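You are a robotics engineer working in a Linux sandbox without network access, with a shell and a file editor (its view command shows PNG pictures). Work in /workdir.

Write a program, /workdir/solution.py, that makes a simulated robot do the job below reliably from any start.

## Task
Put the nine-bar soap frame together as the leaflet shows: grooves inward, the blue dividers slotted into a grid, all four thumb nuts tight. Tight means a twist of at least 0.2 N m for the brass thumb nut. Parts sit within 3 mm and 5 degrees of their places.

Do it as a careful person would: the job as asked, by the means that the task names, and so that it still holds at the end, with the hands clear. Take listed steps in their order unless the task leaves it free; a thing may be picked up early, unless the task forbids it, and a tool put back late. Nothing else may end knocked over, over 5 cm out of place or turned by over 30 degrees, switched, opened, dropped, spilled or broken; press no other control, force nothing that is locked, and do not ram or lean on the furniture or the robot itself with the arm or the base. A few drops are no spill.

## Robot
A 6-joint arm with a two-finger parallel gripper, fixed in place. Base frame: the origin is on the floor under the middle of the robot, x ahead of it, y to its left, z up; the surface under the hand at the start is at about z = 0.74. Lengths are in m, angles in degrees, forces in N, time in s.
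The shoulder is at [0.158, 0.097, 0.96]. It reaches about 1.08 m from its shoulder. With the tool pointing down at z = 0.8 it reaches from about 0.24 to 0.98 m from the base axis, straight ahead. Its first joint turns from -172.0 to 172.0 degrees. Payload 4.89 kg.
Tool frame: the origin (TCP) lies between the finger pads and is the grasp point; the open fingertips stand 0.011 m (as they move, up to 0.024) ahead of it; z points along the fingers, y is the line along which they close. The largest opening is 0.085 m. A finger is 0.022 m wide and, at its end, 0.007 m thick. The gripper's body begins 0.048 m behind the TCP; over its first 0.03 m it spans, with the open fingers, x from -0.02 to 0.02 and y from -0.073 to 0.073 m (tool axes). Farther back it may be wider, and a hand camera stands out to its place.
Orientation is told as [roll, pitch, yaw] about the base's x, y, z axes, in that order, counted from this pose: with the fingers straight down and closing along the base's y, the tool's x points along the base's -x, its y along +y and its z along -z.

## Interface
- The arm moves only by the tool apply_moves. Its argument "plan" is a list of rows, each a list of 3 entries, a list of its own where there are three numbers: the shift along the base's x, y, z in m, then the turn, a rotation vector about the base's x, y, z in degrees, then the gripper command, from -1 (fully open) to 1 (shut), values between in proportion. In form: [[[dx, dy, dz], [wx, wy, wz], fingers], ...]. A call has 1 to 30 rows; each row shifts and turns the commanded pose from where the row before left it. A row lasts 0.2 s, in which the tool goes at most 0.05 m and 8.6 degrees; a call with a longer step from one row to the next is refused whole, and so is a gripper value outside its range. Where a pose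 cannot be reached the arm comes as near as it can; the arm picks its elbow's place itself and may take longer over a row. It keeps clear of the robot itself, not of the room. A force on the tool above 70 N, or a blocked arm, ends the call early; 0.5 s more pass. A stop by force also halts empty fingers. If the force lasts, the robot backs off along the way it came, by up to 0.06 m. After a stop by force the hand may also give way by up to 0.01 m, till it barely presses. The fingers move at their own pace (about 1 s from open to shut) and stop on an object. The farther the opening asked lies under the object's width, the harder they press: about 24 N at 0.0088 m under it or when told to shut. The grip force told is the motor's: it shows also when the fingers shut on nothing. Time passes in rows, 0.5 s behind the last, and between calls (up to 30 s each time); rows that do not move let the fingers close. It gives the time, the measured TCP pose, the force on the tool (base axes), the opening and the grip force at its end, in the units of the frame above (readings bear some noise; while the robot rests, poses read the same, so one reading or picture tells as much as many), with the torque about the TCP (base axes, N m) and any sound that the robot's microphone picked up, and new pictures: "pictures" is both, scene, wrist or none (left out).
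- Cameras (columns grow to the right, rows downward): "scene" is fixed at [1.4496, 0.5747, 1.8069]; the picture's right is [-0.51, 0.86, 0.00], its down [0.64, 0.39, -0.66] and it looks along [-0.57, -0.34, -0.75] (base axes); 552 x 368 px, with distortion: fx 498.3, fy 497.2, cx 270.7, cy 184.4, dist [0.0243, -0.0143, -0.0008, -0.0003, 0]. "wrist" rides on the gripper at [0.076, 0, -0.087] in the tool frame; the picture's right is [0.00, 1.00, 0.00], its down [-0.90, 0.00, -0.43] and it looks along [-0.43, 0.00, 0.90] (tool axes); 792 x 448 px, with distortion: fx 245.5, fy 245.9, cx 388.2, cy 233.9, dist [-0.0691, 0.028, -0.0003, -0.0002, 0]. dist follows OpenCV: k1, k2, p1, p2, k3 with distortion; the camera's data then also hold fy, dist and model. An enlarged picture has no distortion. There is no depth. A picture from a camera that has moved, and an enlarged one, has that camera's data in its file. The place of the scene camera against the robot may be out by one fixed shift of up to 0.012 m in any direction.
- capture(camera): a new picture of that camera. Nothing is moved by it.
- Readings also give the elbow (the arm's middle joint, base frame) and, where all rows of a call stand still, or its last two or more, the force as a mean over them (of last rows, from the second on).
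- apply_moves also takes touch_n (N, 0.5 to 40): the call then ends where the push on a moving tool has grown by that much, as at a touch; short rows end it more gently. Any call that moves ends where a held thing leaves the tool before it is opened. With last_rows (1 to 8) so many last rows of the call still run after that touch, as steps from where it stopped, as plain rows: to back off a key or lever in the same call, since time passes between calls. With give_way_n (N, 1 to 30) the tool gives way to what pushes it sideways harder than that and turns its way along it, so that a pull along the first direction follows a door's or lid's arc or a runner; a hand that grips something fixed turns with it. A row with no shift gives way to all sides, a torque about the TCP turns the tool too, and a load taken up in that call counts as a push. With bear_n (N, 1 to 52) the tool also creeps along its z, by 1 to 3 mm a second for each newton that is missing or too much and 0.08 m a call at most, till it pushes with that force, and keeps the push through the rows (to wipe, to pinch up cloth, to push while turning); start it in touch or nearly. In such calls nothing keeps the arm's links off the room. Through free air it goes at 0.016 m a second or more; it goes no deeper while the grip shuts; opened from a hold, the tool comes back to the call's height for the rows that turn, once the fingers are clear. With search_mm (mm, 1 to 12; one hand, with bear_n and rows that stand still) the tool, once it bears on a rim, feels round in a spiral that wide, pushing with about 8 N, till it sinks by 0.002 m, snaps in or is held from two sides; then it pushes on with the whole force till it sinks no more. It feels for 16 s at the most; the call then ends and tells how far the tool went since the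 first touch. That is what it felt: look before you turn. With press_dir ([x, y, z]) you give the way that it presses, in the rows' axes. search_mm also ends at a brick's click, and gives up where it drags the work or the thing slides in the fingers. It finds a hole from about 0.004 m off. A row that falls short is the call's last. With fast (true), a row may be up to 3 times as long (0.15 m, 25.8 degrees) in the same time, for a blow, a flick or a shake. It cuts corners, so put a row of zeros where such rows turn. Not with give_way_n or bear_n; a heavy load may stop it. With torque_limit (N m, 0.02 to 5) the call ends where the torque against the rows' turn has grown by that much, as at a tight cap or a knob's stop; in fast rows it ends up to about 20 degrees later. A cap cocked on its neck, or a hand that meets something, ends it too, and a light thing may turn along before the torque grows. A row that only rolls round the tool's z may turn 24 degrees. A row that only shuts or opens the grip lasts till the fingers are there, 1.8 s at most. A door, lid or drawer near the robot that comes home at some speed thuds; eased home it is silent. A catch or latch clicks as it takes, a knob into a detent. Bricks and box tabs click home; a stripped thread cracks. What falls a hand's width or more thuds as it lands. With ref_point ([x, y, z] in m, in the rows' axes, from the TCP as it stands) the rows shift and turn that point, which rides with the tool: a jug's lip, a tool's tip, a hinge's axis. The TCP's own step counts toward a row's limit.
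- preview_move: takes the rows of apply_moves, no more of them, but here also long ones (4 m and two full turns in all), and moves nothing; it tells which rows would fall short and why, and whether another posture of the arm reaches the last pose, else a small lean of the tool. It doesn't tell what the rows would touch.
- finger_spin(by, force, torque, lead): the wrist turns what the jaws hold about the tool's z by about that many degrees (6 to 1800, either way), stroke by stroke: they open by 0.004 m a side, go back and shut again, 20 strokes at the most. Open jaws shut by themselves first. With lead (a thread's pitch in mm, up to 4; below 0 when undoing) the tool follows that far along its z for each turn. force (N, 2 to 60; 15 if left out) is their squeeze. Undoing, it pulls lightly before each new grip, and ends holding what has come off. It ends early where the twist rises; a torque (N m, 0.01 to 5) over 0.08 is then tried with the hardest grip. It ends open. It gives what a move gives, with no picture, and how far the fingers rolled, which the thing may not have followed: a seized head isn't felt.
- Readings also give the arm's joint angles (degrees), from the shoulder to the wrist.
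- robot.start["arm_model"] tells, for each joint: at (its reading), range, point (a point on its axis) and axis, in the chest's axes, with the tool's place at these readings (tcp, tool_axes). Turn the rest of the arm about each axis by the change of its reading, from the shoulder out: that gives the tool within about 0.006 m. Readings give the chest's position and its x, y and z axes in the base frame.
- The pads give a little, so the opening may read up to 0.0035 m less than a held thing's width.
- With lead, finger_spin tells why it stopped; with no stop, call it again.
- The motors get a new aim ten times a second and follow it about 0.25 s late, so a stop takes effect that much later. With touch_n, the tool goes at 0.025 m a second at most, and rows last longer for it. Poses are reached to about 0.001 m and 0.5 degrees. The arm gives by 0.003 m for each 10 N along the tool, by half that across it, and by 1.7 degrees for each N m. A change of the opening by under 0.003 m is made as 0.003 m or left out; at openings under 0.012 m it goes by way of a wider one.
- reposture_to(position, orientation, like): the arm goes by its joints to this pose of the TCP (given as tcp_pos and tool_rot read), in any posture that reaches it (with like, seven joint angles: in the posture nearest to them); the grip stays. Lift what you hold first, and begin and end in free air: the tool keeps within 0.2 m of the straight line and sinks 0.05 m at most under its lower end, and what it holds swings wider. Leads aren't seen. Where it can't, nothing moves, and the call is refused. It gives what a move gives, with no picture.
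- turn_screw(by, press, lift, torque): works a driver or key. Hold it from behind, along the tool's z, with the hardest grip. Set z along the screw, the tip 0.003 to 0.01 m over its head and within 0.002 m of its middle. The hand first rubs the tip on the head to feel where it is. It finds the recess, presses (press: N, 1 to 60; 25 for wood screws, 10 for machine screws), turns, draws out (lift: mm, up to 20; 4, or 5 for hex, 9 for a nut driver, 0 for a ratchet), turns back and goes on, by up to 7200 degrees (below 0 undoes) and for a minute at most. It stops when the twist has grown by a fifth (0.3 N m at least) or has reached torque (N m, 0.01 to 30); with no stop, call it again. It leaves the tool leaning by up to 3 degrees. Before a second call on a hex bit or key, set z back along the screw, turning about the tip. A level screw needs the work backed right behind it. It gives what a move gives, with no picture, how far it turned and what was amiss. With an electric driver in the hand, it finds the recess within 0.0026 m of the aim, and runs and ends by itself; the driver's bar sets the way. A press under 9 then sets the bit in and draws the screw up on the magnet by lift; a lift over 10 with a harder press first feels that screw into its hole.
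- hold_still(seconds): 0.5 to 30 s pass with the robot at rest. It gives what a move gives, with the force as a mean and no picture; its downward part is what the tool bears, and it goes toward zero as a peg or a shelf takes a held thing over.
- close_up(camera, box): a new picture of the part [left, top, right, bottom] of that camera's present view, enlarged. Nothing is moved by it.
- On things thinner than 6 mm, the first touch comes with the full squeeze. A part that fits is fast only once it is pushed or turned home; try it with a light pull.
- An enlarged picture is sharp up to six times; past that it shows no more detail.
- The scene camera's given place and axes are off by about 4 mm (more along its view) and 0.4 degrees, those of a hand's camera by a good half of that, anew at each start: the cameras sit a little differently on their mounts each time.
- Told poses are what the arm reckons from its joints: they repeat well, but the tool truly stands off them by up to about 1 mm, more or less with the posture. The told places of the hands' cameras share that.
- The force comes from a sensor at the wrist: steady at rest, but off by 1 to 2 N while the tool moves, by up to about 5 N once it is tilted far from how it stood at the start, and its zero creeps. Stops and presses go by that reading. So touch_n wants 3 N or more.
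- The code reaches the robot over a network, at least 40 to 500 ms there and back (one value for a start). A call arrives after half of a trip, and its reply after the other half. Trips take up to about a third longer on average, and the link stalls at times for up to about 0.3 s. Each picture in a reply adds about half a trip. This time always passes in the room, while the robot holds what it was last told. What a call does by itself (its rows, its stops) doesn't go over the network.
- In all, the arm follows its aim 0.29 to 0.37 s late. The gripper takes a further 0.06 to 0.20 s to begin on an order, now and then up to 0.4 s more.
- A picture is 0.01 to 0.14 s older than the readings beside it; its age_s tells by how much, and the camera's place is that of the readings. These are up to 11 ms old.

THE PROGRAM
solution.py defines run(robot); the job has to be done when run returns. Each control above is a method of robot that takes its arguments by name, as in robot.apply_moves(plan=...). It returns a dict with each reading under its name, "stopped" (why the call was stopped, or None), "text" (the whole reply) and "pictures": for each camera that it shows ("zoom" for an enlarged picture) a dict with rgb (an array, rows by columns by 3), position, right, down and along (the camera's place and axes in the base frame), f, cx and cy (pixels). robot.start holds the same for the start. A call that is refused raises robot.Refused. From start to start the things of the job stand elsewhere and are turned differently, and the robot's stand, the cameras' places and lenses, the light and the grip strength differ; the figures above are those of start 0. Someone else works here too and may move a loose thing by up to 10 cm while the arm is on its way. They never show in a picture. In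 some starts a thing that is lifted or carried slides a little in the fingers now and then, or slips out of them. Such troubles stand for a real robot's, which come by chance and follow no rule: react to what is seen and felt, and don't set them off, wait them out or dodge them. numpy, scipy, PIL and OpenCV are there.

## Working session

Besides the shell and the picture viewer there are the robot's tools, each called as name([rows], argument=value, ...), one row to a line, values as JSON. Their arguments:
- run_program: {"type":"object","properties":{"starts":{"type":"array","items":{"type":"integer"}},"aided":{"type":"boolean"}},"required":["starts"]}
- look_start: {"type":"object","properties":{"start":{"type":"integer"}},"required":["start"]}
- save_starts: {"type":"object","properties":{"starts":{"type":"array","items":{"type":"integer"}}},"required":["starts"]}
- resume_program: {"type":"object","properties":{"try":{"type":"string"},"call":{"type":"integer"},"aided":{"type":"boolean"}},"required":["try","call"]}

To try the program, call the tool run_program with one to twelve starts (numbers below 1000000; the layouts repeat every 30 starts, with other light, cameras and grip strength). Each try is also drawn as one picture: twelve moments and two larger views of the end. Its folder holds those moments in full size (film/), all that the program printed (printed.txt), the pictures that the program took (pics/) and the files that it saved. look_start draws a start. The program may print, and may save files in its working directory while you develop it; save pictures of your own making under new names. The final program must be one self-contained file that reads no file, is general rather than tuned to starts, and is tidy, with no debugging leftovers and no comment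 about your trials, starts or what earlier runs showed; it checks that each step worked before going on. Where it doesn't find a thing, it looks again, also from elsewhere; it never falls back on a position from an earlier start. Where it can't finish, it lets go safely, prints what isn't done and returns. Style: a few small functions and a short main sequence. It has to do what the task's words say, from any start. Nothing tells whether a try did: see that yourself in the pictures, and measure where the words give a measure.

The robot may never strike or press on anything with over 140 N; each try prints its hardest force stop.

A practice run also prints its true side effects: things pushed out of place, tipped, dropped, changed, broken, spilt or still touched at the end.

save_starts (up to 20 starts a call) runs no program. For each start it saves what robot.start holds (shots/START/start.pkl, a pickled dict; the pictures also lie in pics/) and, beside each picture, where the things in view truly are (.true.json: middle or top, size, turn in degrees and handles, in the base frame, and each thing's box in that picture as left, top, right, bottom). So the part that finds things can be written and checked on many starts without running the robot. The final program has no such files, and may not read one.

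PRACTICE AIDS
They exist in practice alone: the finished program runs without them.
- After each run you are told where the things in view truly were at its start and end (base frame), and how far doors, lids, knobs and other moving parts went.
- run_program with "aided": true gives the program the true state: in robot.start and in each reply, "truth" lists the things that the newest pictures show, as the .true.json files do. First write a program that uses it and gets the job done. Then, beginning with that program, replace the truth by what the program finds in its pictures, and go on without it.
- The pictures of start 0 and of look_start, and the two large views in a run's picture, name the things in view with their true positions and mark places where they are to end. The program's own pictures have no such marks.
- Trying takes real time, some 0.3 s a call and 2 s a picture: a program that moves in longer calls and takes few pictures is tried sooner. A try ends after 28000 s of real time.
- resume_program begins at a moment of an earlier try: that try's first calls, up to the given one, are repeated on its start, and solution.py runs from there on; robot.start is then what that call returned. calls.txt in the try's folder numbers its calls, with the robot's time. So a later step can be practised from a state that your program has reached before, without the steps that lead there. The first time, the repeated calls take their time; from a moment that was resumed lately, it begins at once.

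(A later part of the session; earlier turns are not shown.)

```bash
cd /workdir/dev; cat p6_plan.py
```

```text
# ---------------------------------------------------------------- choosing a grasp

LIFT = 0.065
PAD, PLAY = 11, 6  # mm: half the width of a finger, and the room between an open finger and the part
MOST_LEAN, MOST_LEAN_AT_REST = 72, 62


def fingertip(gap):
    """How far (mm) the fingertips stand ahead of the TCP when each is this far from the middle."""
    return np.sqrt(57 ** 2 - (gap - 5) ** 2) - 32.5


@lru_cache
def hand_points(opening):
    """Points on the outside of the gripper and its camera, in the tool's frame."""
    gap = opening / MM / 2
    tip = fingertip(gap)
    finger = through([(PAD, gap, tip), (PAD, gap + 7, tip), (PAD, gap + 13, tip - 37), (20, gap + 31, tip - 48),
                      (20, gap + 31, tip - 58), (20, 68, -75), (38, 45, -95)], 4)
    outline = np.vstack([finger, through([(20, gap + 13, -48), (20, 0, -48), (38, 0, -85)], 6)])
    camera = list(product(range(56, 100, 8), range(-32, 40, 8), [-72]))
    return np.vstack([camera, *(outline * (x, y, 1) for x in (-1, -0.5, 0, 0.5, 1) for y in (-1, 1))]) * MM


def backed(tool, distance):
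    return tool @ pose((0, 0, -distance))


def lean_of(tool):
    return np.degrees(np.arccos(np.clip(-tool[2, 2], -1, 1)))


def aligned(part):
    """How shut fingers hold a part that has this pose in the tool's frame: centred, and flat between the pads."""
    if part.shape is NUT:
        part = part.flipped((0, 0, np.degrees(np.arctan2(-part.pose[1, 0], part.pose[1, 1]))))
    if part.shape in WALLS and part.pose[2, 2] > 0.3:
        part = part.flipped((0, 180, 0))
    axis = np.abs(part.pose[1, :3]).argmax()
    turn = np.degrees(np.cross(part.pose[:3, axis] * np.sign(part.pose[1, axis]), (0, 1, 0)))
    return pose(part.middle() * (1, 0, 1), turn) @ pose(-part.middle()) @ part.pose


@dataclass
class Grasp:
    """Takes a block from its top by its y sides: shifted along it, leant across it by tip and along it by rake.

    A tipped grasp hooks the block's upper edge, and the closing fingers roll the block into line with them.
    """
    box: Box
    along: float
    tip: float
    rake: float

    def lean(self):
        tip, rake = np.radians([self.tip, self.rake])
        backward = np.sin(rake), -np.cos(rake) * np.sin(tip), np.cos(rake) * np.cos(tip)
        return np.degrees(np.arccos(np.clip(self.box.pose[2, :3] @ backward, -1, 1)))

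    def effort(self):
        return 0.65 * abs(self.tip) + 0.35 * self.lean() + 0.2 * abs(self.along)

    def width(self):
        return 2 * self.box.half[1]

    def hooked_edge(self):
        return self.box.pose @ pose(self.box.half * (0, np.copysign(1, self.tip), 1) + (self.along * MM, 0, 0))

    def hand(self):
        """The tool's pose and its opening."""
        _, width, height = 2 * self.box.half / MM
        angles = np.radians(np.abs([self.tip, self.rake]))
        (cos_tip, cos_rake), (sin_tip, sin_rake) = np.cos(angles), np.sin(angles)
        depth = min(31 - 0.3 * abs(self.tip), max(height - 3, 2) * cos_tip - (width + PLAY + 7 * cos_tip) * sin_tip)
        gap = ((width + PLAY + depth * sin_tip) / cos_tip + PLAY) / 2
        pads = np.array([0, -np.copysign(gap - PLAY, self.tip), PAD * (cos_rake + sin_rake) - depth]) * MM
        tool = self.hooked_edge() @ pose(turn=(self.tip, 0, 0)) @ pose(pads, (0, self.rake, 0)) @ POINTING_DOWN
        return backed(tool, (fingertip(gap) - PAD) * MM), 2 * gap * MM

    def grip(self, part, tool):
        """The pose that the part gets in the frame of this tool."""
        edge = self.hooked_edge()
        return aligned(Part(part.shape, inverse(tool) @ edge @ pose(turn=(self.tip, 0, 0)) @ inverse(edge) @ part.pose))


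def grasps_of(part):
    """The ways to take a part as it lies: a nut across its diameter, a bar by its faces or by its edges.

    Only the corners of the pads get a hold on the thin edges of a divider.
    """
    if part.shape is NUT:
        (x, y, _), tilt = part.pose[:3, 2], tilt_of(part.pose)
        yaws = np.degrees(np.arctan2(y, x)) + (np.arange(0, 360, 15) if tilt < 8 else np.array([0, 180]))
        half = part.box().half + 5 * MM * np.sin(np.radians(tilt)) * UP
        return [Grasp(Box(level(*part.middle(), yaw), half), along, 0, rake)
                for yaw, along, rake in product(yaws, (0,) if tilt < 8 else (-8, 0, 8), range(-60, 61, 5))]
    grasps = []
    for roll, yaw in product((0, 90, 180, -90), (0, 180)):
        box = part.box().turned((roll, 0, 0)).turned((0, 0, yaw))
        by_faces, faces_up = roll % 180 == 0, box.pose[2, 2] > 0.8
        alongs, tips, rakes = range(-45, 46, 15), [0], range(-48, 49, 6)
        if part.shape in DIVIDERS:
            alongs = (-15, 50, -55, 85, -85) if part.shape is LONG_DIVIDER else (0, -52, 52)
            if by_faces:
                tips, rakes = ([0], range(-21, 22, 3)) if faces_up else (range(-50, 51, 5), [0])
            else:
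                rakes = [rake for rake in rakes if abs(rake) >= 18]
        elif by_faces and faces_up:
            tips, rakes = range(-44, 45, 4), range(-30, 31, 6)
        elif part.shape in WALLS:
            tips = (-8, -4, 0, 4, 8)
        grasps += [Grasp(box, *choice) for choice in product(alongs, tips, rakes)]
    return [grasp for grasp in grasps if grasp.lean() < MOST_LEAN]


def stances(shape):
    """The poses in which a part can rest on the origin, each with a price for the steps that then remain.

    A regrasp turns a part by a quarter: a wall from flat to on end to upright, a nut from upside down to
    its side, where it is let go just over the table, to upright. A divider that lies flat on a narrow ledge
    can be scooped up by its faces.
    """
    on_end, flat = [(0, 90, 0), (0, -90, 0)], [(90, 0, 0), (-90, 0, 0)]
    nearer, farther = (on_end, flat) if shape in WALLS else (on_end, [(0, 180, 0)]) if shape is NUT else (flat, [])
    half, found = np.multiply(shape.size, MM / 2), []
    for price, turns in ((0, [(0, 0, 0)]), (100, nearer), (200, farther)):
        drop = 3.4 * MM * (shape is NUT and price == 100)
        found += [(price, pose((np.abs(pose(turn=turn)[2, :3]) @ half + drop) * UP, turn) @ pose(half * UP))
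                  for turn in turns]
    return found


def outlook(stances, grip, opening):
    """The price of the best of the stances into which a part can be brought with this grip."""
    tools = [(price, place @ inverse(grip)) for price, place in stances]
    return min((price + 0.35 * lean_of(tool) for price, tool in tools
                if lean_of(tool) < MOST_LEAN_AT_REST and carry(tool, hand_points(opening))[:, 2].min() > 0),
               default=np.inf)


@dataclass
class Obstacles:
    """A tree of points on the things to keep away from, and the base, which like the table may be all but touched."""
    tree: cKDTree
    base: Box

    def gaps(self, points, most):
        return np.minimum(self.tree.query(points, distance_upper_bound=most)[0], most)

    def room(self, arm, tool, opening):
        """How far the hand and the wrist keep from them."""
        hand, links = carry(tool, hand_points(opening)), arm.posture(tool).links
        return min(self.gaps(hand, 0.02).min(), 3 * min(hand[:, 2].min() - TABLE_Z, self.base.distance(hand).min()),
                   self.gaps(links, 0.07).min() - LINK_RADIUS - 5 * MM)


def tightness(arm, tool, opening, part, obstacles):
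    """The price of bringing the open hand in to this pose, round the part."""
    tools = [backed(tool, distance) for distance in (0, 0.015, 0.035, LIFT)]
    if not all(arm.posture(tool).is_possible() for tool in tools):
        return np.inf
    if part.shape is not NUT and part.box().distance(carry(tool, hand_points(opening))).min() < 3 * MM:
        return np.inf
    room = min(obstacles.room(arm, tool, opening) for tool in tools) / MM
    tightness.room = room  #DBG
    return 0.5 * max(12 - room, 0) + 10 * max(6 - room, 0) if room > 1.5 else np.inf


def best_grasp(arm, part, obstacles, surcharge):
    """The price of the cheapest grasp, with what has to follow it and the surcharge on its grip; and that grasp."""
    least, best, rests = np.inf, None, stances(part.shape)
    for grasp in sorted(grasps_of(part), key=Grasp.effort):
        if grasp.effort() >= least:
            break
        tool, opening = grasp.hand()
        grip = grasp.grip(part, tool)
        price = grasp.effort() + outlook(rests, grip, grasp.width() + 2 * PLAY * MM)
        if price < least:
            price += tightness(arm, tool, opening, part, obstacles)
        if price < least and (price := price + surcharge(grip)) < least:
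            least, best = price, grasp
            best.room, best.cost = tightness.room, price  #DBG
    return least, best


def fingertips_on(spot, yaw, lean):
    """The pose in which the lowest edge of the shut fingers lies on this spot."""
    tool = hand_down((0, 0, 0), yaw, lean)
    points = carry(tool, hand_points(0))
    return moved(tool, spot - points[points[:, 2] < points[:, 2].min() + 1 * MM].mean(axis=0))


def best_drag(arm, part, obstacles):
    """A pose of the shut hand just over a part, and the shift by which it is best dragged; or None for both."""
    points, up = part.box().surface(0.01), np.abs(part.pose[2, :3]).argmax()
    if part.shape in DIVIDERS and abs(part.pose[2, 1]) < TURNED_UP:
        return None, None
    upper = points[(points - part.middle()) @ part.pose[:3, up] * part.pose[2, up] > 0]
    untouched = upper[obstacles.gaps(upper, 0.01) > 2.5 * MM]

    def room(shift):
        gaps, middle = obstacles.gaps(points + shift, 0.06), part.middle() + shift
        too_far = (max(np.linalg.norm(middle - arm.shoulder) - 0.8, 0)
                   + max(np.linalg.norm(middle - place_of(obstacles.base.pose)) - 0.22, 0))
        return 2 * min(gaps.min(), 0.02) + gaps.mean() - too_far

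    def merit(way):
        bumps = max(np.sum(obstacles.gaps(untouched + shift, 0.01) < 2 * MM) for shift in through([0 * way, way], 2 * MM))
        return room(way) + room(way / 2) / 2 + room(way / 5) / 2 - 0.01 * bumps

    alongs = (0, -0.2, 0.2, -0.4, 0.4) if up and part.shape is not NUT else (0,)
    leans = [(0, 0, 0), *(angle * way for angle in (20, 40, 55, 68) for way in compass(4))]
    touches = []
    for along, yaw, lean in product(alongs, range(0, 360, 30), leans):
        spot = carry(part.box().pose, (along * part.shape.size[0] * MM, 0, 0)) + (part.box().half[up] + 5 * MM) * UP
        tool = fingertips_on(spot, yaw, lean)
        touches.append((100 * abs(along) + lean_of(tool) + tightness(arm, tool, 0, part, obstacles), tool))
    ways = [length * way for length in (0.02, 0.04, 0.06) for way in compass(12)]
    for way in sorted(ways, key=merit, reverse=True):
        for price, tool in sorted(touches, key=lambda touch: touch[0]):
            dragged = Part(part.shape, moved(part.pose, way))
            if price < np.inf and tightness(arm, moved(tool, way), 0, dragged, obstacles) < np.inf:
                return tool, way
    return None, None
```

```bash
cd /workdir/dev; cat p7_bench.py
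```

```text
# ---------------------------------------------------------------- what lies on the table

ON_TABLE = (5, 5, 0.01, 0.01, 0.01, 3)
ANY_WAY = (2, 2, 3, 1, 2, 1)
MATCH = 0.4


class Trouble(Exception):
    """A step did not work."""


def best_way_round(views, part, others=(), reach=4 * MM):
    """Fits a part that may have slid on the table; a standing wall is tried with its grooves to either side."""
    ways = [part.flipped((0, 0, yaw)) for yaw in ((0, 180) if part.shape in WALLS and is_level(part.pose) else (0,))]
    spread = (*ON_TABLE[:5], 0.01 if part.shape is NUT else ON_TABLE[5])
    matches = [fit(views, [way], spread, reach, others, pose(part.middle())) for way in ways]
    best = np.argmax([match.mean() for match in matches])
    part.pose = ways[best].pose
    return matches[best].min()


def mottle(view, base):
    """How uneven the picture is where the base's plain dark top would be."""
    shades = from_above(view, carry(base.pose, grid_about((0, 0), 0.08, 0.01, 0))).mean(axis=-1)
    return shades.std() / shades.mean()


def soap_points(views, centre, others):
    """Points on top of the pink soap bars that lie about the kit."""
    top = grid_about(centre, 0.6, 4 * MM, TABLE_Z + SOAP_HEIGHT * MM)
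    pink, other = False, False
    for view, points in product(views, (top, top - (SOAP_HEIGHT - 5) * MM * UP)):
        colours, shown = from_above(view, points), view.shows(points, others)
        is_pink = colours @ np.float32(PINK) > 0.07 * colours.sum(axis=-1) + 5
        pink, other = pink | (shown & is_pink & (points is top)), other | (shown & ~is_pink)
    return top[pink & ~other]


def find_leaflet(views, base):
    """The leaflet's face, which leans back from its foot beside the base, in a list; or an empty list."""
    found = []
    for side in (0, 180):
        spot = base.pose @ level(0, 0, 0, side) @ pose((0, 0.28, 0))
        found += search(views, LEAFLET_FOOT, place_of(spot), 0.15, 3 * MM, others=[base.box()],
                        yaws=yaw_of(spot) + np.arange(-16, 17), most=1)
    found.sort(key=lambda hit: -hit[0])
    note('leaflet', [(round(float(f[0]), 2), show(f[1].pose @ pose((0, .0965, 0)))) for f in found])  #DBG
    face = pose(turn=(LEAFLET_SLOPE, 0, 0)) @ pose((0, LEAFLET.size[1] * MM / 2, 0))
    return [Part(LEAFLET, foot.pose @ face) for _, foot in found[:1]]


def holder_on(floor):
    """The parts of the dividers' holder whose floor has this pose."""
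    rise = (HOLDER_RAIL.rest - HOLDER_FLOOR.rest) * MM
    return [Part(HOLDER_FLOOR, floor), *(Part(HOLDER_RAIL, floor @ pose((x, 0, rise))) for x in (-0.056, 0.056))]


class Bench:
    """The base, the parts fitted to it, the parts that wait, and what else stands in the way."""

    def __init__(self, robot):
        self.arm = Arm(robot)
        self.eye = Eye(self.arm)
        self.base, self.fitted, self.loose, self.held, self.misses = None, [], [], None, 0
        self.leaflet, self.holder, self.soap, self.places = [], [], np.zeros((0, 3)), []

    @property
    def frame(self):
        return [self.base, *self.fitted]

    def free_seats(self, shape):
        return [seat for seat in shape.seats if not any(part.seat is seat for part in self.fitted)]

    def waiting(self, shape):
        return [part for part in self.loose if part.shape is shape]

    def missing(self, shape):
        in_hand = self.held is not None and self.held.shape is shape
        return len(self.free_seats(shape)) - len(self.waiting(shape)) - in_hand

    def boxes(self, but=None):
        return [part.box() for part in self.frame + self.loose if part is not but]

    def obstacles(self, but=None):
        studs = [(x * MM, y * MM, z * MM) for x, y in STUDS for z in range(2, STUD_HEIGHT + 1, 3)]
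        boxes = [part.box() for part in self.fitted + self.loose + self.leaflet + self.holder if part is not but]
        boxes.append(Part(BASE, moved(self.base.pose, -7 * MM * UP)).box())
        points = np.vstack([self.soap, carry(self.base.pose, studs), *(box.surface() for box in boxes)])
        return Obstacles(cKDTree(points), self.base.box())

    def is_clear(self, tool, obstacles):
        """Tells whether the hand and what it holds keep away from all things, and above the kit unless with a nut."""
        points = carry(tool, hand_points(self.held.width if self.held else self.arm.opening))
        if self.held:
            points = np.vstack([points, Part(self.held.shape, tool @ self.held.grip).box().surface(0.01)])
        floor = NUT_Z if self.held and self.held.shape is NUT else CLEAR_Z
        return (points[:, 2].min() > floor and obstacles.gaps(points, 0.02).min() > 12 * MM
                and obstacles.gaps(self.arm.posture(tool).links, 0.07).min() > LINK_RADIUS)

    def travel(self, goal):
        """Goes up as far as is needed to clear everything, across, and down to the goal."""
        arm, obstacles = self.arm, self.obstacles()
        for height in np.arange(min(arm.aim[2, 3], goal[2, 3]), 1.2, 0.01):
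            corners = [arm.within_reach(moved(tool, (height - tool[2, 3]) * UP)) if tool[2, 3] < height else tool
                       for tool in (arm.aim, goal)]
            if all(self.is_clear(tool, obstacles) for tool in [corners[0], *arm.path(*corners, 0.015)]):
                break
        if height > max(0.93, arm.aim[2, 3], goal[2, 3]): note('  high', height)  #DBG
        stopped = arm.move(*corners, goal, step=0.02 if self.held else 0.04)
        if stopped == FELL_SHORT:
            stopped = arm.move(corners[1], goal, step=0.02)
        if stopped:
            raise Trouble(f"the arm was stopped on its way: {stopped}")

    def look(self, points=None):
        """A picture from the hand, in which what it holds counts as blocking the view."""
        view = self.eye.look(points)
        if self.held:
            view.blockers.append(Part(self.held.shape, self.arm.tool @ self.held.grip).box())
        return view

    def looks_from(self, stations, z, points=None, centre=None):
        """Pictures from over these stations (x, y and the hand's yaw, along the base's axes) round it or a centre.

        The hand stays over the kit, since what stands behind the leaflet is not known.
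        """
        offset = np.zeros(3) if centre is None else carry(inverse(self.base.pose), centre)
        centre = carry(self.base.pose, np.clip(offset, (-0.4, -0.22, 0), (0.4, 0.22, 0)))
        swing = self.arm.posture(hand_down(centre, 0)).swing
        base = level(*centre, swing + wrapped(yaw_of(self.base.pose) - swing, 180))
        if self.arm.posture(self.arm.aim).roll > 0:
            stations = stations[::-1]
        views = []
        for x, y, yaw in stations:
            self.travel(self.arm.within_reach(hand_down((*carry(base, (x, y, 0))[:2], z), yaw_of(base) + yaw)))
            views.append(self.look(points))
        return views

    def overview(self, centre=None, points=None):
        return self.looks_from([(0, 0, 90), (0, 0, 0), (0, 0, -90)], OVER_LEAFLET_Z, points, centre)

    def frame_points(self):
        return self.base.corners(5, (0, STUD_HEIGHT))

    def find_base(self):
        """Finds the base in the scene's picture, and then from above. Returns the views from above, or None."""
        scene = View(self.arm.robot.capture(camera="scene")["pictures"]["scene"])
        hits = search([scene], BASE, self.arm.shoulder + (0.25, 0, 0), 0.9, 6 * MM)
        hits = sorted(((score - mottle(scene, part), part) for score, part in hits), key=lambda hit: -hit[0])
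        for self.base in [part for score, part in hits if score > hits[0][0] - 0.1]:
            views = self.overview()
            found = [(fit([view], [part], (5, 5, 5, 0.01, 0.01, 3), 5 * MM).min(), part) for view in views
                     for _, part in search([view], BASE, place_of(self.base.pose), 0.13, 3 * MM, most=2)]
            match, part = max(found, key=lambda hit: hit[0], default=(0, None))
            note('base', [round(float(m), 2) for m, _ in found])  #DBG
            if match > MATCH:
                self.base = Part(BASE, level(*place_of(part.pose)[:2], TABLE_Z + BASE.rest * MM, yaw_of(part.pose)))
                return views
        return None

    def calibrate(self, high):
        """Fits the mount of the hand's camera to these views of the base and to closer ones."""
        low = self.looks_from([(0.04, 0, 90), (-0.02, 0, 0), (-0.04, 0, -90)], LOW_LOOK_Z, self.frame_points())
        for reach in (8 * MM, 2 * MM):
            fit(high + low, [self.base], ON_TABLE, reach, calibrate=True)
        match = min(match_of([view], [self.base]).mean() for view in high + low)
        note('calibrated', round(match, 2), show(self.base.pose), change_of(low[0].mount))  #DBG
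        self.eye.mount = low[0].mount if match > 0.3 else np.eye(4)
        return match > 0.3

    def survey(self):
        """Finds the base, calibrates the hand's camera on it, and finds all the rest."""
        for _ in range(3):
            self.arm.rise_to(OVER_LEAFLET_Z)
            if (views := self.find_base()) and self.calibrate(views):
                break
        else:
            raise Trouble("the frame's base was not found")
        self.leaflet = find_leaflet(views, self.base)
        self.take_stock(views, self.find_standing, (*WALLS, NUT))
        self.find_holder(views)
        self.soap = soap_points(views, place_of(self.base.pose), self.boxes())
        self.places = [place_of(part.pose) for part in self.loose if part.shape not in DIVIDERS]

    def find_holder(self, views):
        """Finds the dividers, which hide each other from afar, from right above them; and so their holder."""
        for _, guess in self.sightings(views, LONG_DIVIDER, 0.48)[:3]:
            close = self.overview(guess.middle(), guess.corners(125))
            for shape in DIVIDERS:
                self.find_standing(close, shape, 0.12, guess.middle())
            if dividers := [part for part in self.loose if part.shape in DIVIDERS]:
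                x, y, _ = np.mean([part.middle() for part in dividers], axis=0)
                self.holder = holder_on(level(x, y, TABLE_Z + HOLDER_FLOOR.rest * MM, yaw_of(dividers[0].pose)))
                return

    def follow_holder(self, views):
        """Follows the dividers' holder, which is light and may have been pushed."""
        for floor in self.holder[:1]:
            trials = [Part(HOLDER_FLOOR, floor.pose @ pose((0, shift * MM, 0))) for shift in (0, -10, 10, -20, 20)]
            matches = [fit(views, [trial], ON_TABLE, 8 * MM, self.boxes()).mean() for trial in trials]
            note('holder', np.array(matches), show(trials[np.argmax(matches)].pose))  #DBG
            if max(matches) > MATCH:
                self.holder = holder_on(trials[np.argmax(matches)].pose)

    def take_stock(self, views, find, shapes=KIT):
        """Looks for the parts that are missing: in these views, and then from all round the base."""
        for station in [None, (0.25, 0, 0), (-0.25, 0, 0), (0, 0.2, 0), (0, -0.2, 0)]:
            views = self.overview(carry(self.base.pose, station)) if station else views
            for shape in shapes:
                find(views, shape)
            if not any(self.missing(shape) for shape in shapes):
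                break

    def find_lost(self, place):
        """Looks for the parts that are missing, however they lie, and first round this place."""
        if any(self.missing(shape) for shape in KIT):
            self.take_stock(self.overview(place), self.find_strays)

    def forget_moved(self, views):
        """Follows the loose parts in the views, and forgets those that are no longer there."""
        for part in list(self.loose):
            others = self.boxes(but=part) + [leaflet.box() for leaflet in self.leaflet]
            showing = [view for view in views if view.shows(place_of(part.pose)[None], others)[0]]
            if len(showing) > 1 and part.shows_a_face() and best_way_round(showing, part, others) < MATCH:
                note('moved', part.shape.name, show(part.pose))  #DBG
                self.loose.remove(part)

    def find_strays(self, views, shape):
        """Adds the unknown parts of this shape, however they lie; each is borne out by closer pictures."""
        mistakes = []
        while self.missing(shape) > 0 and len(mistakes) < (3 if shape is NUT else 1):
            known = self.fitted + self.loose + self.leaflet
            if not (guess := stray_part(views, shape, place_of(self.base.pose), 0.4, known + mistakes)):
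                break
            close = self.overview(guess.middle(), guess.corners(25, (15, -15 - shape.size[2])))
            if part := stray_part(close, shape, guess.middle(), 0.05, known, surely=True):
                come_to_rest(part)
                self.adopt(part)
            else:
                mistakes.append(guess)

    def adopt(self, part):
        """Counts a part that has fallen into its seat as fitted, and any other as loose."""
        for seat in self.free_seats(part.shape):
            place = self.base.pose @ seat
            x, y, z, *turn = change_of(inverse(place) @ part.pose)
            askew = np.hypot(*turn[:2]) > 8 or (part.shape is not NUT and abs(turn[2]) > 5)
            if part.shape in DIVIDERS:
                askew = tilt_of(part.pose) > 8 or abs(wrapped(yaw_of(part.pose) - yaw_of(place), 180)) > 5
            if np.hypot(x, y) < 4 and z < 10 and not askew:
                part.seat, part.pose = seat, place
        (self.loose if part.seat is None else self.fitted).append(part)
        note('found', part.shape.name, part.middle() / MM, turn_of(part.pose), 'SEATED' * (part.seat is not None))  #DBG

    def sightings(self, views, shape, half, centre=None):
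        """Where the views seem to show a standing part that isn't known yet, as (score, Part), best first."""
        centre = place_of(self.eye.tool_in(views[0])) if centre is None else centre
        screen, found = [part.box() for part in self.leaflet], []
        for score, part in search(views, shape, centre, half, 2 * MM, others=screen, most=14):
            if all(other.box().distance(part.box().surface(0.01)).min() > 2 * MM for other in self.fitted + self.loose):
                shifts = (0, -8, 8, -16, 16) if shape in DIVIDERS else (0,)
                trials = [Part(shape, part.pose @ pose((shift * MM, 0, 0))) for shift in shifts]
                matches = [best_way_round(views, trial, self.boxes()) for trial in trials]
                found.append((score + max(matches), trials[np.argmax(matches)]))
        found.sort(key=lambda hit: -hit[0])
        note('search', shape.name, [(round(float(score), 2), show(part.pose)) for score, part in found[:self.missing(shape) + 1]])  #DBG
        return found

    def find_standing(self, views, shape, half=0.48, centre=None):
        """Adds the missing parts of this shape that stand as they were laid out."""
        if self.missing(shape) > 0:
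            hits = self.sightings(views, shape, half, centre)[:self.missing(shape)]
            self.loose += [part for score, part in hits if score > (1.33 if shape in (END_WALL, NUT) else 1.1)]

    def refit_frame(self, views):
        """Follows the frame as a whole and then each part in its play. Returns how well the whole matches."""
        before = self.base.pose  #DBG
        match = fit(views, self.frame, (3, 3, 0.5, 0.02, 0.02, 1), 3 * MM, [part.box() for part in self.loose])
        note('frame', match, change_of(inverse(before) @ self.base.pose))  #DBG
        for part in self.fitted if match.max() > MATCH else ():
            before = part.pose  #DBG
            fit(views, [part], (0.5, 0.5, 0.05, 0.01, 0.01, 0.2), 1.5 * MM, self.boxes(but=part))
            note('   ', part.shape.name, change_of(inverse(before) @ part.pose)[[0, 1, 5]], change_of(inverse(self.base.pose @ part.seat) @ part.pose)[[0, 1, 2, 5]])  #DBG
        return match

    def shift_frame(self, motion):
        for part in self.frame:
            part.pose = motion @ part.pose

    def find_frame(self, views):
        """Follows the frame to where it now stands, even if it has been moved."""
        mark = (self.fitted or [self.base])[0]
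        last = mark.pose
        if self.refit_frame(views).min() > MATCH:
            return
        for _, guess in search(views, mark.shape, place_of(last), 0.15, 3 * MM, z=last[2, 3],
                               yaws=yaw_of(last) + np.arange(-45, 46)):
            self.shift_frame(guess.pose @ inverse(mark.pose))
            if self.refit_frame(views).min() > MATCH:
                return
        self.shift_frame(last @ inverse(mark.pose))
        raise Trouble("the frame is not to be seen")

    def seat_pose(self, shape, seat):
        """Where a part belongs: its ends follow the grooves of the walls as these really stand."""
        place = self.base.pose @ seat
        guides = [part for part in self.fitted if part.shape is (END_WALL if shape is LONG_DIVIDER else LONG_WALL)]
        if shape in (LONG_WALL, NUT):
            return place
        ends = []
        for end in carry(place, [(side * shape.size[0] * MM / 2, 0, 0) for side in (-1, 1)]):
            guide = min(guides, key=lambda part: part.box().distance(end))
            ends.append(carry(guide.pose @ inverse(self.base.pose @ guide.seat), end))
        x, y, _ = ends[1] - ends[0]
        return level(*np.mean(ends, axis=0)[:2], place[2, 3], np.degrees(np.arctan2(y, x)))
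```

```bash
cd /workdir/dev; cat p8_job.py
```

```text
# ---------------------------------------------------------------- taking a part

def descend(arm, distance, step, touch, sway=0.0):
    """Lowers the tool till it has gone this far or touches, circling by sway. Returns how far it went."""
    start = arm.tool[2, 3]
    first = arm.tool  #DBG
    drops = np.linspace(0, max(distance, 0), int(max(distance, 0) / step) + 2)[1:]
    poses = [moved(arm.aim, (sway * np.cos(k), sway * np.sin(k), -drop)) for k, drop in enumerate(drops)]
    arm.follow(poses + 2 * [moved(arm.aim, -drops[-1] * UP)], touch_n=touch)
    note('  descend %.1f of %.1f' % ((start - arm.tool[2, 3]) / MM, distance / MM), arm.reply['stopped'] and arm.reply['stopped'][:18], arm.reply['ft_force'], arm.reply['wrist_torque'], change_of(inverse(first) @ arm.tool))  #DBG
    return start - arm.tool[2, 3]


def holds(arm, part):
    return -4 * MM < arm.width - part.width < 2.5 * MM and arm.width > 1 * MM


def check_hold(bench):
    if not holds(bench.arm, bench.held):
        raise Trouble(f"the {bench.held.shape.name} is no longer in the hand")


def measure_grip(bench):
    """Fits the held part to the hand's picture. Returns how far it had turned in the fingers, in degrees.

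    One picture tells a part's slant only if it is a long wall, and how far it has slid out of the fingers
    unless it is a short divider, whose end lies straight under the camera.
    """
    check_hold(bench)
    arm, part = bench.arm, bench.held
    before, top = part.grip, carry(part.grip, Part(part.shape, np.eye(4)).corners(0, (0, -15)))
    view = bench.eye.look(carry(arm.tool, np.maximum(top, (-0.02, -1, -1))))
    tool, best = bench.eye.tool_in(view), MATCH
    slants, slant_spread = ((0, -4, 4, -8, 8), 3) if part.shape is LONG_WALL else ((0,), 0.05)
    sinks, sink_spread = ((0,), 0.05) if part.shape is SHORT_DIVIDER else ((0, 6, 14, 22), 5)
    for sink, slant in product(sinks, slants):
        trial = Part(part.shape, tool @ pose((0, 0, sink * MM), (0, slant, 0)) @ before)
        match = fit([view], [trial], (0.3, 1, sink_spread, 0.3, slant_spread, 0.5), 4 * MM, about=tool).mean()
        if match > best:
            best, part.grip = match, inverse(tool) @ trial.pose
        if best > 0.85:
            break
    note('grip', round(best, 2), change_of(inverse(before) @ part.grip), 'now', place_of(part.grip) / MM, 'width %.1f' % (arm.width / MM))  #DBG
    return tilt_of(inverse(before) @ part.grip)


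def bother(arm, tool):
    """How far the hand has to turn and to go to this pose, with its last joint kept away from its stops."""
    now, then = arm.posture(arm.aim), arm.posture(tool)
    way = np.linalg.norm(place_of(tool) - place_of(arm.aim))
    return abs(then.roll - now.roll) + 3 * max(abs(then.roll) - 110, 0) + 200 * way if then.is_possible() else np.inf


def ways_to_seat(bench, shape, grip):
    """The free seats at which the arm can hold a part so gripped, each with the grip as it applies."""
    turns = (0,) if shape in WALLS else (0, 180) if shape in DIVIDERS else range(0, 360, 15)
    ways = []
    for seat, turn in product(bench.free_seats(shape), turns if lean_of(grip) < 36 else ()):
        turned = grip @ level(0, 0, 0, turn)
        tools = [moved(bench.base.pose @ seat, rise * MM * UP) @ inverse(turned) for rise in (0, shape.entry + 20)]
        ways.append((max(bother(bench.arm, tool) for tool in tools), seat, turned))
    return [way[1:] for way in sorted(ways, key=lambda way: way[0]) if way[0] < np.inf]


def plan(bench, part):
    """The price and the best grasp for a loose part. One that the arm can't bring to a seat is second choice."""
    detour = 150 if part.shape in DIVIDERS else 12
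    return best_grasp(bench.arm, part, bench.obstacles(but=part),
                      lambda grip: 0 if ways_to_seat(bench, part.shape, grip) else detour)


def look_again(bench, part, grasp):
    """Follows a loose part in a new picture, and the grasp with it."""
    before = Part(part.shape, part.pose)
    view = bench.look(part.corners(15, (0,) if is_level(part.pose) else (0, -part.shape.size[2])))
    match = best_way_round([view], part, bench.boxes(but=part)) if part.shows_a_face() else 1
    turn = wrapped(turn_of(part.pose @ inverse(before.pose))[2], 180)
    note('approach', part.shape.name, (grasp.along, grasp.tip, grasp.rake), 'room %.0f cost %.0f' % (grasp.room, grasp.cost), round(match, 2), show(part.pose), (part.middle() - before.middle()) / MM, round(turn, 2), 'w %.0f' % (grasp.width() / MM))  #DBG
    if match < MATCH:
        raise Trouble(f"the {part.shape.name} is no longer where it was seen")
    grasp.box = Box(level(*part.middle(), turn) @ pose(-before.middle()) @ grasp.box.pose, grasp.box.half)


def close_on(arm, part, grasp):
    """Shuts the fingers. A part that has to roll into line with them is given room for that by a slow rise."""
    part.home, part.square = part.pose, is_level(part.pose)
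    part.width, part.grip = grasp.width(), grasp.grip(part, arm.tool)
    arm.set_opening(0)
    note('  closed', arm.width, arm.reply['gripper_force'], arm.reply['ft_force'], arm.reply['wrist_torque'])  #DBG
    for _ in range(abs(grasp.tip) // 5):
        if arm.width > part.width + 0.5 * MM:
            arm.move(moved(arm.aim, 6 * MM * UP), step=2 * MM)
            note('  rose', arm.width, arm.reply['gripper_force'], arm.reply['ft_force'], arm.reply['stopped'])  #DBG
    if not holds(arm, part):
        raise Trouble(f"the fingers did not get hold of the {part.shape.name}")


def take(bench, part, grasp):
    """Brings the open hand round a loose part, shuts it there and lifts."""
    arm = bench.arm
    tool, arm.opening = grasp.hand()
    bench.travel(backed(tool, LIFT))
    bench.loose.remove(part)
    look_again(bench, part, grasp)
    tool, opening = grasp.hand()
    arm.settle(backed(tool, 0.045), (0.6, 0.3, 1.0, 0.3, 0.3, 0.2))
    try:
        arm.move(backed(arm.aim, -0.045), step=4 * MM, touch_n=6)
        if np.linalg.norm(place_of(arm.tool) - place_of(tool)) > 4 * MM:
            raise Trouble(f"the fingers met something on their way to the {part.shape.name}")
        look_again(bench, part, grasp)
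        tool = arm.aim
        close_on(arm, part, grasp)
    except Trouble:
        arm.move(tool, step=4 * MM, touch_n=6) if arm.opening == 0 else None
        arm.set_opening(opening)
        arm.move(backed(arm.aim, LIFT), step=0.01)
        raise
    bench.held = part
    arm.rise_to(arm.aim[2, 3] + (0.03 if part.shape is NUT else LIFT), step=0.01)
    note('  lifted', arm.width, arm.reply['stopped'], arm.reply['ft_force'], arm.reply['wrist_torque'])  #DBG
    measure_grip(bench) if lean_of(part.grip) < 36 else check_hold(bench)


def drag_clear(bench, part):
    """Presses the shut fingertips on a part that can't be grasped, and drags it to where there is more room."""
    arm = bench.arm
    tool, way = best_drag(arm, part, bench.obstacles(but=part))
    note('drag', part.shape.name, part.middle(), way, tool is not None and (place_of(tool), yaw_and_lean(tool)))  #DBG
    if way is None:
        return
    arm.opening = 0
    bench.travel(backed(tool, LIFT))
    bench.loose.remove(part)
    arm.move(tool, step=4 * MM, touch_n=5)
    descend(arm, 0.015, 1 * MM, 5)
    arm.move(moved(arm.aim, way), step=3 * MM, bear_n=10, press_dir=[0, 0, -1])
    note('  dragged', arm.reply['tcp_pos'], arm.reply['ft_force'], arm.reply['stopped'])  #DBG
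    arm.aim = arm.tool
    arm.move(backed(arm.aim, LIFT), step=0.01)


def pick(bench, shape):
    """Takes the loose part of this shape that is easiest to get at; first of all one that lies on the frame."""
    above_base = block(bench.base.pose, (-145, 145), (-100, 100), (0, 100))
    plans = [(*plan(bench, part), part, above_base.distance(part.box().surface(0.01)).min() <= 0)
             for part in bench.waiting(shape)]
    if not plans:
        raise Trouble(f"no {shape.name} is to be seen")
    _, grasp, part, _ = min(plans, key=lambda plan: plan[0] - 1000 * plan[3])
    bench.misses += 1
    if not grasp or (bench.misses % 3 == 0 and not is_level(part.pose)):
        drag_clear(bench, part)
        raise Trouble(f"the {shape.name} lay where it could not be grasped")
    take(bench, part, grasp)
    bench.misses = 0


def let_go(bench):
    arm = bench.arm
    arm.set_opening(bench.held.width + 11 * MM)
    arm.move(backed(arm.aim, 0.04), step=0.01)
    bench.held = None


def spots_for(bench, shape):
    """Level places on which a part may be set down, to be taken anew."""
    if shape is NUT:
        return [level(x, y, TABLE_Z, yaw) for x, y, _ in bench.places for yaw in range(0, 360, 30)]
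    if shape in WALLS:
        return [bench.base.pose @ level(0, 0, 0, yaw) for yaw in (15, -15, 165, -165)]
    if shape is LONG_DIVIDER:
        ledges = LONG_WALL.seats
    else:
        ledges = [seat @ pose((0, y, 0)) for seat in bench.free_seats(shape) for y in (0.015, -0.01, -0.035)]
    return [bench.base.pose @ ledge @ level(0, 0, 0, yaw) for ledge in ledges for yaw in (0, 180)]


def best_place(bench):
    """Where the held part is best set down, so that the next grasp gets it nearer to its seat."""
    arm, part, obstacles = bench.arm, bench.held, bench.obstacles()
    places = [(price, spot @ stance) for price, stance in stances(part.shape) for spot in spots_for(bench, part.shape)
              if price or part.shape not in DIVIDERS]
    places.append((300, part.home))
    choices = []
    for price, place in places + [(price + 40, moved(place, 3 * MM * UP)) for price, place in places]:
        tool, placed = place @ inverse(part.grip), Part(part.shape, place)
        is_free = all(other.box().distance(placed.box().surface(0.01)).min() > 8 * MM for other in bench.loose)
        if lean_of(tool) < MOST_LEAN_AT_REST and is_free:
            price += tightness(arm, tool, part.width + 11 * MM, placed, obstacles)
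            choices.append((price + abs(abs(arm.posture(tool).roll) - 90) / 50 + (part.shape is NUT) * bother(arm, tool) / 20, placed))
    choices = sorted((choice for choice in choices if choice[0] < np.inf), key=lambda choice: choice[0])[:10]
    if not choices:
        raise Trouble(f"there is no room to set the {part.shape.name} down")
    if choices[0][0] >= 100:
        choices = [(price + min(plan(bench, placed)[0], 500), placed) for price, placed in choices]
    price, placed = min(choices, key=lambda choice: choice[0])
    note('set down', part.shape.name, round(price), placed.middle() / MM, turn_of(placed.pose), [round(c[0]) for c in choices])  #DBG
    return placed.pose


def set_down(bench):
    """Sets the held part down.

    If it touches early, it has slid along the fingers. A nut that is not stood upright may roll or topple.
    """
    arm, part = bench.arm, bench.held
    place = best_place(bench)
    tool = place @ inverse(part.grip)
    bench.travel(moved(tool, 0.02 * UP))
    descend(arm, 0.03, 1 * MM, 4)
    check_hold(bench)
    slide = np.clip((arm.tool[2, 3] + 1 * MM - tool[2, 3]) / -tool[2, 2], 0, 8 * MM)
    part.pose = moved(place, slide * tool[:3, 2] * (1, 1, 0))
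    note('  early %.1f' % ((arm.tool[2, 3] - tool[2, 3]) / MM))  #DBG
    come_to_rest(part)
    let_go(bench)
    if part.shape is NUT and not is_level(place):
        bench.find_lost(part.middle())
    else:
        bench.loose.append(part)


# ---------------------------------------------------------------- fitting a part

def level_in_hand(bench):
    """Presses the held divider on top of a wall, which sets it square in the fingers."""
    arm, part = bench.arm, bench.held
    height = part.shape.size[2] * MM
    spots = [wall.pose @ level(0, -2 * MM, height, yaw) for wall in bench.fitted for yaw in (0, 180)
             if wall.shape in WALLS and wall.shape.size[0] > part.shape.size[0]]
    spot = min(spots, key=lambda spot: bother(arm, moved(spot, 0.07 * UP) @ inverse(part.grip)))
    bench.travel(moved(spot, 0.07 * UP) @ inverse(part.grip))
    descend(arm, 0.085, 1.5 * MM, 7)
    check_hold(bench)
    part.square, part.grip = True, inverse(arm.tool) @ spot
    note('levelled', place_of(part.grip) / MM)  #DBG
    measure_grip(bench)


def hover(bench, seat, height):
    """Holds the part exactly this high over its seat."""
    arm, part = bench.arm, bench.held

    def tool_at(rise):
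        return moved(bench.seat_pose(part.shape, seat), rise * UP) @ inverse(part.grip)

    bench.travel(arm.within_reach(tool_at(height + (0.012 if part.shape is NUT else 0.045))))
    if bench.refit_frame([bench.look(bench.frame_points())]).max() < MATCH:
        raise Trouble("the frame is no longer where it was seen")
    arm.move(tool_at(height + 0.012), step=0.01)
    measure_grip(bench)
    arm.settle(tool_at(height))


def lower_wall(bench, seat, sway):
    """Lowers the held wall into its seat, unless it catches. Tells whether it went in."""
    arm, shape = bench.arm, bench.held.shape
    depth = (shape.entry + 5) * MM
    hover(bench, seat, depth)
    gone = descend(arm, 12 * MM, 0.5 * MM if sway else 1 * MM, 8 if sway else 4, sway)
    if gone < 10 * MM or measure_grip(bench) > 0.6:
        return False
    gone += descend(arm, depth - gone - 5 * MM, 2.5 * MM, 8)
    gone += descend(arm, depth - gone + 2 * MM, 1 * MM, 5)
    if gone < depth - 2 * MM and (shape is LONG_WALL or gone > depth - 9 * MM):
        gone += arm.press(10, give_way_n=2)
    return gone > depth - 9 * MM


def lower_divider(bench, seat, sway):
    """Lowers the held divider into its seat. One that catches stops farther short than one that has slid unseen."""
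    arm, shape = bench.arm, bench.held.shape
    depth = (shape.entry + 15) * MM
    hover(bench, seat, depth)
    gone = descend(arm, depth - 40 * MM, 0.7 * MM if sway else 1.5 * MM, 8, sway)
    gone += descend(arm, depth - gone - 10 * MM, 2 * MM, 8)
    gone += descend(arm, depth - gone + 4 * MM, 1 * MM, 6)
    return gone > depth - (30 if shape is SHORT_DIVIDER else 14) * MM


def carry_round(bench, seat):
    """Carries the held nut to its corner low over the table, and round the frame: it could not be got out of a cell."""
    arm, obstacles = bench.arm, bench.obstacles()
    (x, y, _), (stud_x, stud_y, _) = carry(inverse(bench.base.pose), place_of(arm.aim)), place_of(seat)
    lane, end = np.copysign(0.16, y), np.copysign(0.2, stud_x)
    corners = [(x, lane)] if abs(y) < 0.13 else []
    for corner in corners + ([(stud_x, lane)] if lane * stud_y > 0 else [(end, lane), (end, stud_y)]):
        places = [bench.base.pose @ level(*corner, height * MM) for height in range(30, 121, 10)]
        tools = [arm.within_reach(place @ inverse(bench.held.grip)) for place in places]
        bench.travel(next((tool for tool in tools if bench.is_clear(tool, obstacles)), tools[-1]))


def lower_nut(bench, seat, sway):
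    """Lowers the held nut over its stud, onto the start of the thread. Tells whether it got there."""
    depth = (NUT.entry + 5 - THREAD) * MM
    carry_round(bench, seat)
    hover(bench, seat, depth + THREAD * MM)
    gone = descend(bench.arm, depth + 2 * MM, 0.5 * MM if sway else 1 * MM, 5, sway)
    if gone < depth - 2.5 * MM:
        gone += bench.arm.press(8, search_mm=4)
    return depth - 2.5 * MM < gone < depth + 4 * MM


def draw_within_reach(bench):
    """Slides the frame nearer, by the end wall in the hand, if the arm could not stand over all the studs."""
    arm = bench.arm
    over_studs = [hand_down(carry(bench.base.pose @ seat, 0.045 * UP), 0) for seat in NUT.seats]
    shortfall = 10 * MM - min(arm.posture(tool).slack for tool in over_studs)
    if shortfall > 0:
        along, start = bench.base.pose[:3, 0], place_of(arm.tool)
        way = np.sign(along @ (arm.shoulder - start)) * (1.1 * shortfall + 3 * MM)
        arm.move(moved(arm.aim, way * along), step=2 * MM)
        note('dragged', shortfall, place_of(arm.tool) - start, arm.reply['ft_force'], arm.reply['stopped'])  #DBG
        motion = pose((place_of(arm.tool) - start) * (1, 1, 0))
        bench.shift_frame(motion)
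        bench.held.pose = motion @ bench.held.pose


def screw_down(bench, nut):
    """Runs a nut down its stud till it is tight enough, and turns on till it is quite tight or the fingers slip."""
    arm, top = bench.arm, place_of(nut.pose)
    yaw = arm.posture(hand_down(top, 0)).swing + 75
    arm.opening = 0.04
    bench.travel(hand_down(top + 0.045 * UP, yaw))
    seen = Part(NUT, moved(nut.pose, THREAD * MM / 2 * UP))
    match = fit([bench.look(seen.corners(15))], [seen], (0.5, 0.5, 4, 1, 1, 0.01), 5 * MM).mean()
    note('on stud', round(match, 2), change_of(inverse(nut.pose) @ seen.pose))  #DBG
    if match < MATCH:
        bench.fitted.remove(nut)
        raise Trouble("a thumb nut is not on its stud")
    for height in (18, 15, 14, 14, 14, 14):
        arm.settle(hand_down(top + height * MM * UP, yaw), (0.4, 0.4, 1.0, 0.3, 0.3, 5))
        nut.tight = arm.spin(1800, TIGHT_ENOUGH) >= TIGHT_ENOUGH
        if nut.tight or arm.width < 0.03:
            break
    if nut.tight:
        arm.spin(150, TIGHT)
    arm.set_opening(0.04)
    arm.move(moved(arm.aim, 0.04 * UP), step=0.01)
    if not nut.tight:
        raise Trouble("a thumb nut does not get tight")


def is_plain(part):
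    """Tells whether a held wall or nut was taken from where it stood level, and a wall square and near its middle."""
    x, _, z = place_of(part.grip) / MM
    return part.square and (part.shape is NUT or abs(x) < 20 and -16 < z < 4 and lean_of(part.grip) < 4)


def get_ready(bench, shape):
    """Gets a part into the hand so that it can be fitted, and returns its seat.

    One that is awkwardly held is set down and taken anew.
    """
    for _ in range(7):
        if not bench.held:
            pick(bench, shape)
        part = bench.held
        if shape in DIVIDERS and lean_of(part.grip) < 36 and not part.square:
            level_in_hand(bench)
        if (shape in DIVIDERS or is_plain(part)) and (ways := ways_to_seat(bench, shape, part.grip)):
            seat, part.grip = ways[0]
            return seat
        set_down(bench)
    raise Trouble(f"no good grip on the {shape.name}")


def install(bench, shape):
    """Takes a part and fits it. Where it catches, it is squared in the hand and felt in, circling ever wider."""
    arm = bench.arm
    lower = lower_wall if shape in WALLS else lower_divider if shape in DIVIDERS else lower_nut
    for sway in (0, 1.0, 1.5, 2.0):
        seat = get_ready(bench, shape)
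        went_in = lower(bench, seat, sway * MM)
        check_hold(bench)
        if went_in:
            break
        arm.rise_to(LOW_LOOK_Z + 0.03, step=0.005)
        level_in_hand(bench) if shape in DIVIDERS else set_down(bench)
    else:
        raise Trouble(f"the {shape.name} does not go into its place")
    part = bench.held
    part.seat, part.pose = seat, bench.seat_pose(shape, seat)
    if shape is NUT:
        part.pose = moved(part.pose, (place_of(arm.tool @ part.grip) - place_of(part.pose)) * (1, 1, 0))
    if shape is END_WALL:
        draw_within_reach(bench)
    let_go(bench)
    bench.fitted.append(part)
    if shape is NUT:
        screw_down(bench, part)


# ---------------------------------------------------------------- checking the work

def sits_home(bench, part, views):
    """Tells whether the views show a fitted part down in its seat."""
    seen = Part(part.shape, part.pose)
    match = fit(views, [seen], ANY_WAY, 4 * MM, bench.boxes(but=part))
    ends = carry(inverse(bench.base.pose @ part.seat) @ seen.pose, Part(part.shape, np.eye(4)).corners(0))
    note('check', part.shape.name, match, change_of(inverse(bench.base.pose @ part.seat) @ seen.pose), ends[:, 2] / MM)  #DBG
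    return match.min() > MATCH and ends[:, 2].max() < 2 * MM


def press_home(bench, part):
    """Presses on both ends of a fitted wall or divider. Tells whether they are felt at the height of the seat."""
    arm, heights = bench.arm, []
    arm.opening = 0
    for side in (-1, 1):
        spot = carry(bench.base.pose @ part.seat, (side * 0.36 * part.shape.size[0] * MM, 0, 0))
        swing = arm.posture(hand_down(spot, 0)).swing
        tool = hand_down(spot + fingertip(0) * MM * UP, swing + wrapped(yaw_of(part.pose) + 90 - swing, 180))
        bench.travel(moved(tool, 0.075 * UP))
        descend(arm, 0.085, 2 * MM, 15)
        heights.append(arm.tool[2, 3] - tool[2, 3])
    note('pressed', part.shape.name, np.array(heights) / MM)  #DBG
    return np.abs(heights).max() < 2.5 * MM


def inspect(bench):
    """Looks at the frame from both sides, and sets right what does not sit home."""
    bench.arm.opening = 0
    views = bench.looks_from([(0.05, 0.03, 90), (-0.05, -0.03, -90)], 0.96, bench.frame_points())
    bench.find_frame(views)
    for part in list(bench.fitted):
        if part.shape is NUT and not (sits_home(bench, part, views) and part.tight):
            screw_down(bench, part)
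        elif part.shape is not NUT and not (sits_home(bench, part, views) or press_home(bench, part)):
            bench.fitted.remove(part)
            bench.loose.append(Part(part.shape, part.pose))
            fit(views, bench.loose[-1:], ANY_WAY, 4 * MM)
            raise Trouble(f"a {part.shape.name} does not sit in its place")


def start_afresh(bench):
    """After a trouble: looks anew at the frame and the loose parts, and for lost ones first where the hand was."""
    scene = place_of(bench.arm.tool)
    if bench.held and not holds(bench.arm, bench.held):
        bench.held = None
    if not bench.held:
        bench.arm.opening = 0
    views = bench.overview()
    bench.find_frame(views)
    bench.forget_moved(views)
    bench.find_lost(scene)
    bench.follow_holder(views)


def complete(bench, shape):
    """One step of the leaflet: fits all parts of this shape and checks them. Gives up on a trouble that persists."""
    troubles = Counter()
    while max(troubles.values(), default=0) < 5:
        try:
            if troubles:
                start_afresh(bench)
            for kind in KIT[:KIT.index(shape) + 1]:
                while bench.free_seats(kind):
                    install(bench, kind)
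            return inspect(bench)
        except Trouble as trouble:
            print("Trouble:", trouble)
            note('TROUBLE', trouble)  #DBG
            troubles[str(trouble), len(bench.fitted)] += 1
    raise Trouble(f"the {shape.name}s are not all in place")


def withdraw(bench):
    """Puts down what the hand still holds, and takes the hand up and out of the way."""
    if bench.held and holds(bench.arm, bench.held):
        try:
            set_down(bench)
        except Trouble as trouble:
            print("Trouble:", trouble)
    bench.arm.rise_to(1.0)


def run(robot):
    bench = Bench(robot)
    steps = list(KIT)
    try:
        bench.survey()
        while steps:
            complete(bench, steps[0])
            del steps[0]
        print("The frame is together, and all four thumb nuts are tight.")
    except (Trouble, robot.Refused) as trouble:
        print(f"Stopped: {trouble}. Not done: the", ", ".join(f"{shape.name}s" for shape in steps))
    withdraw(bench)
```

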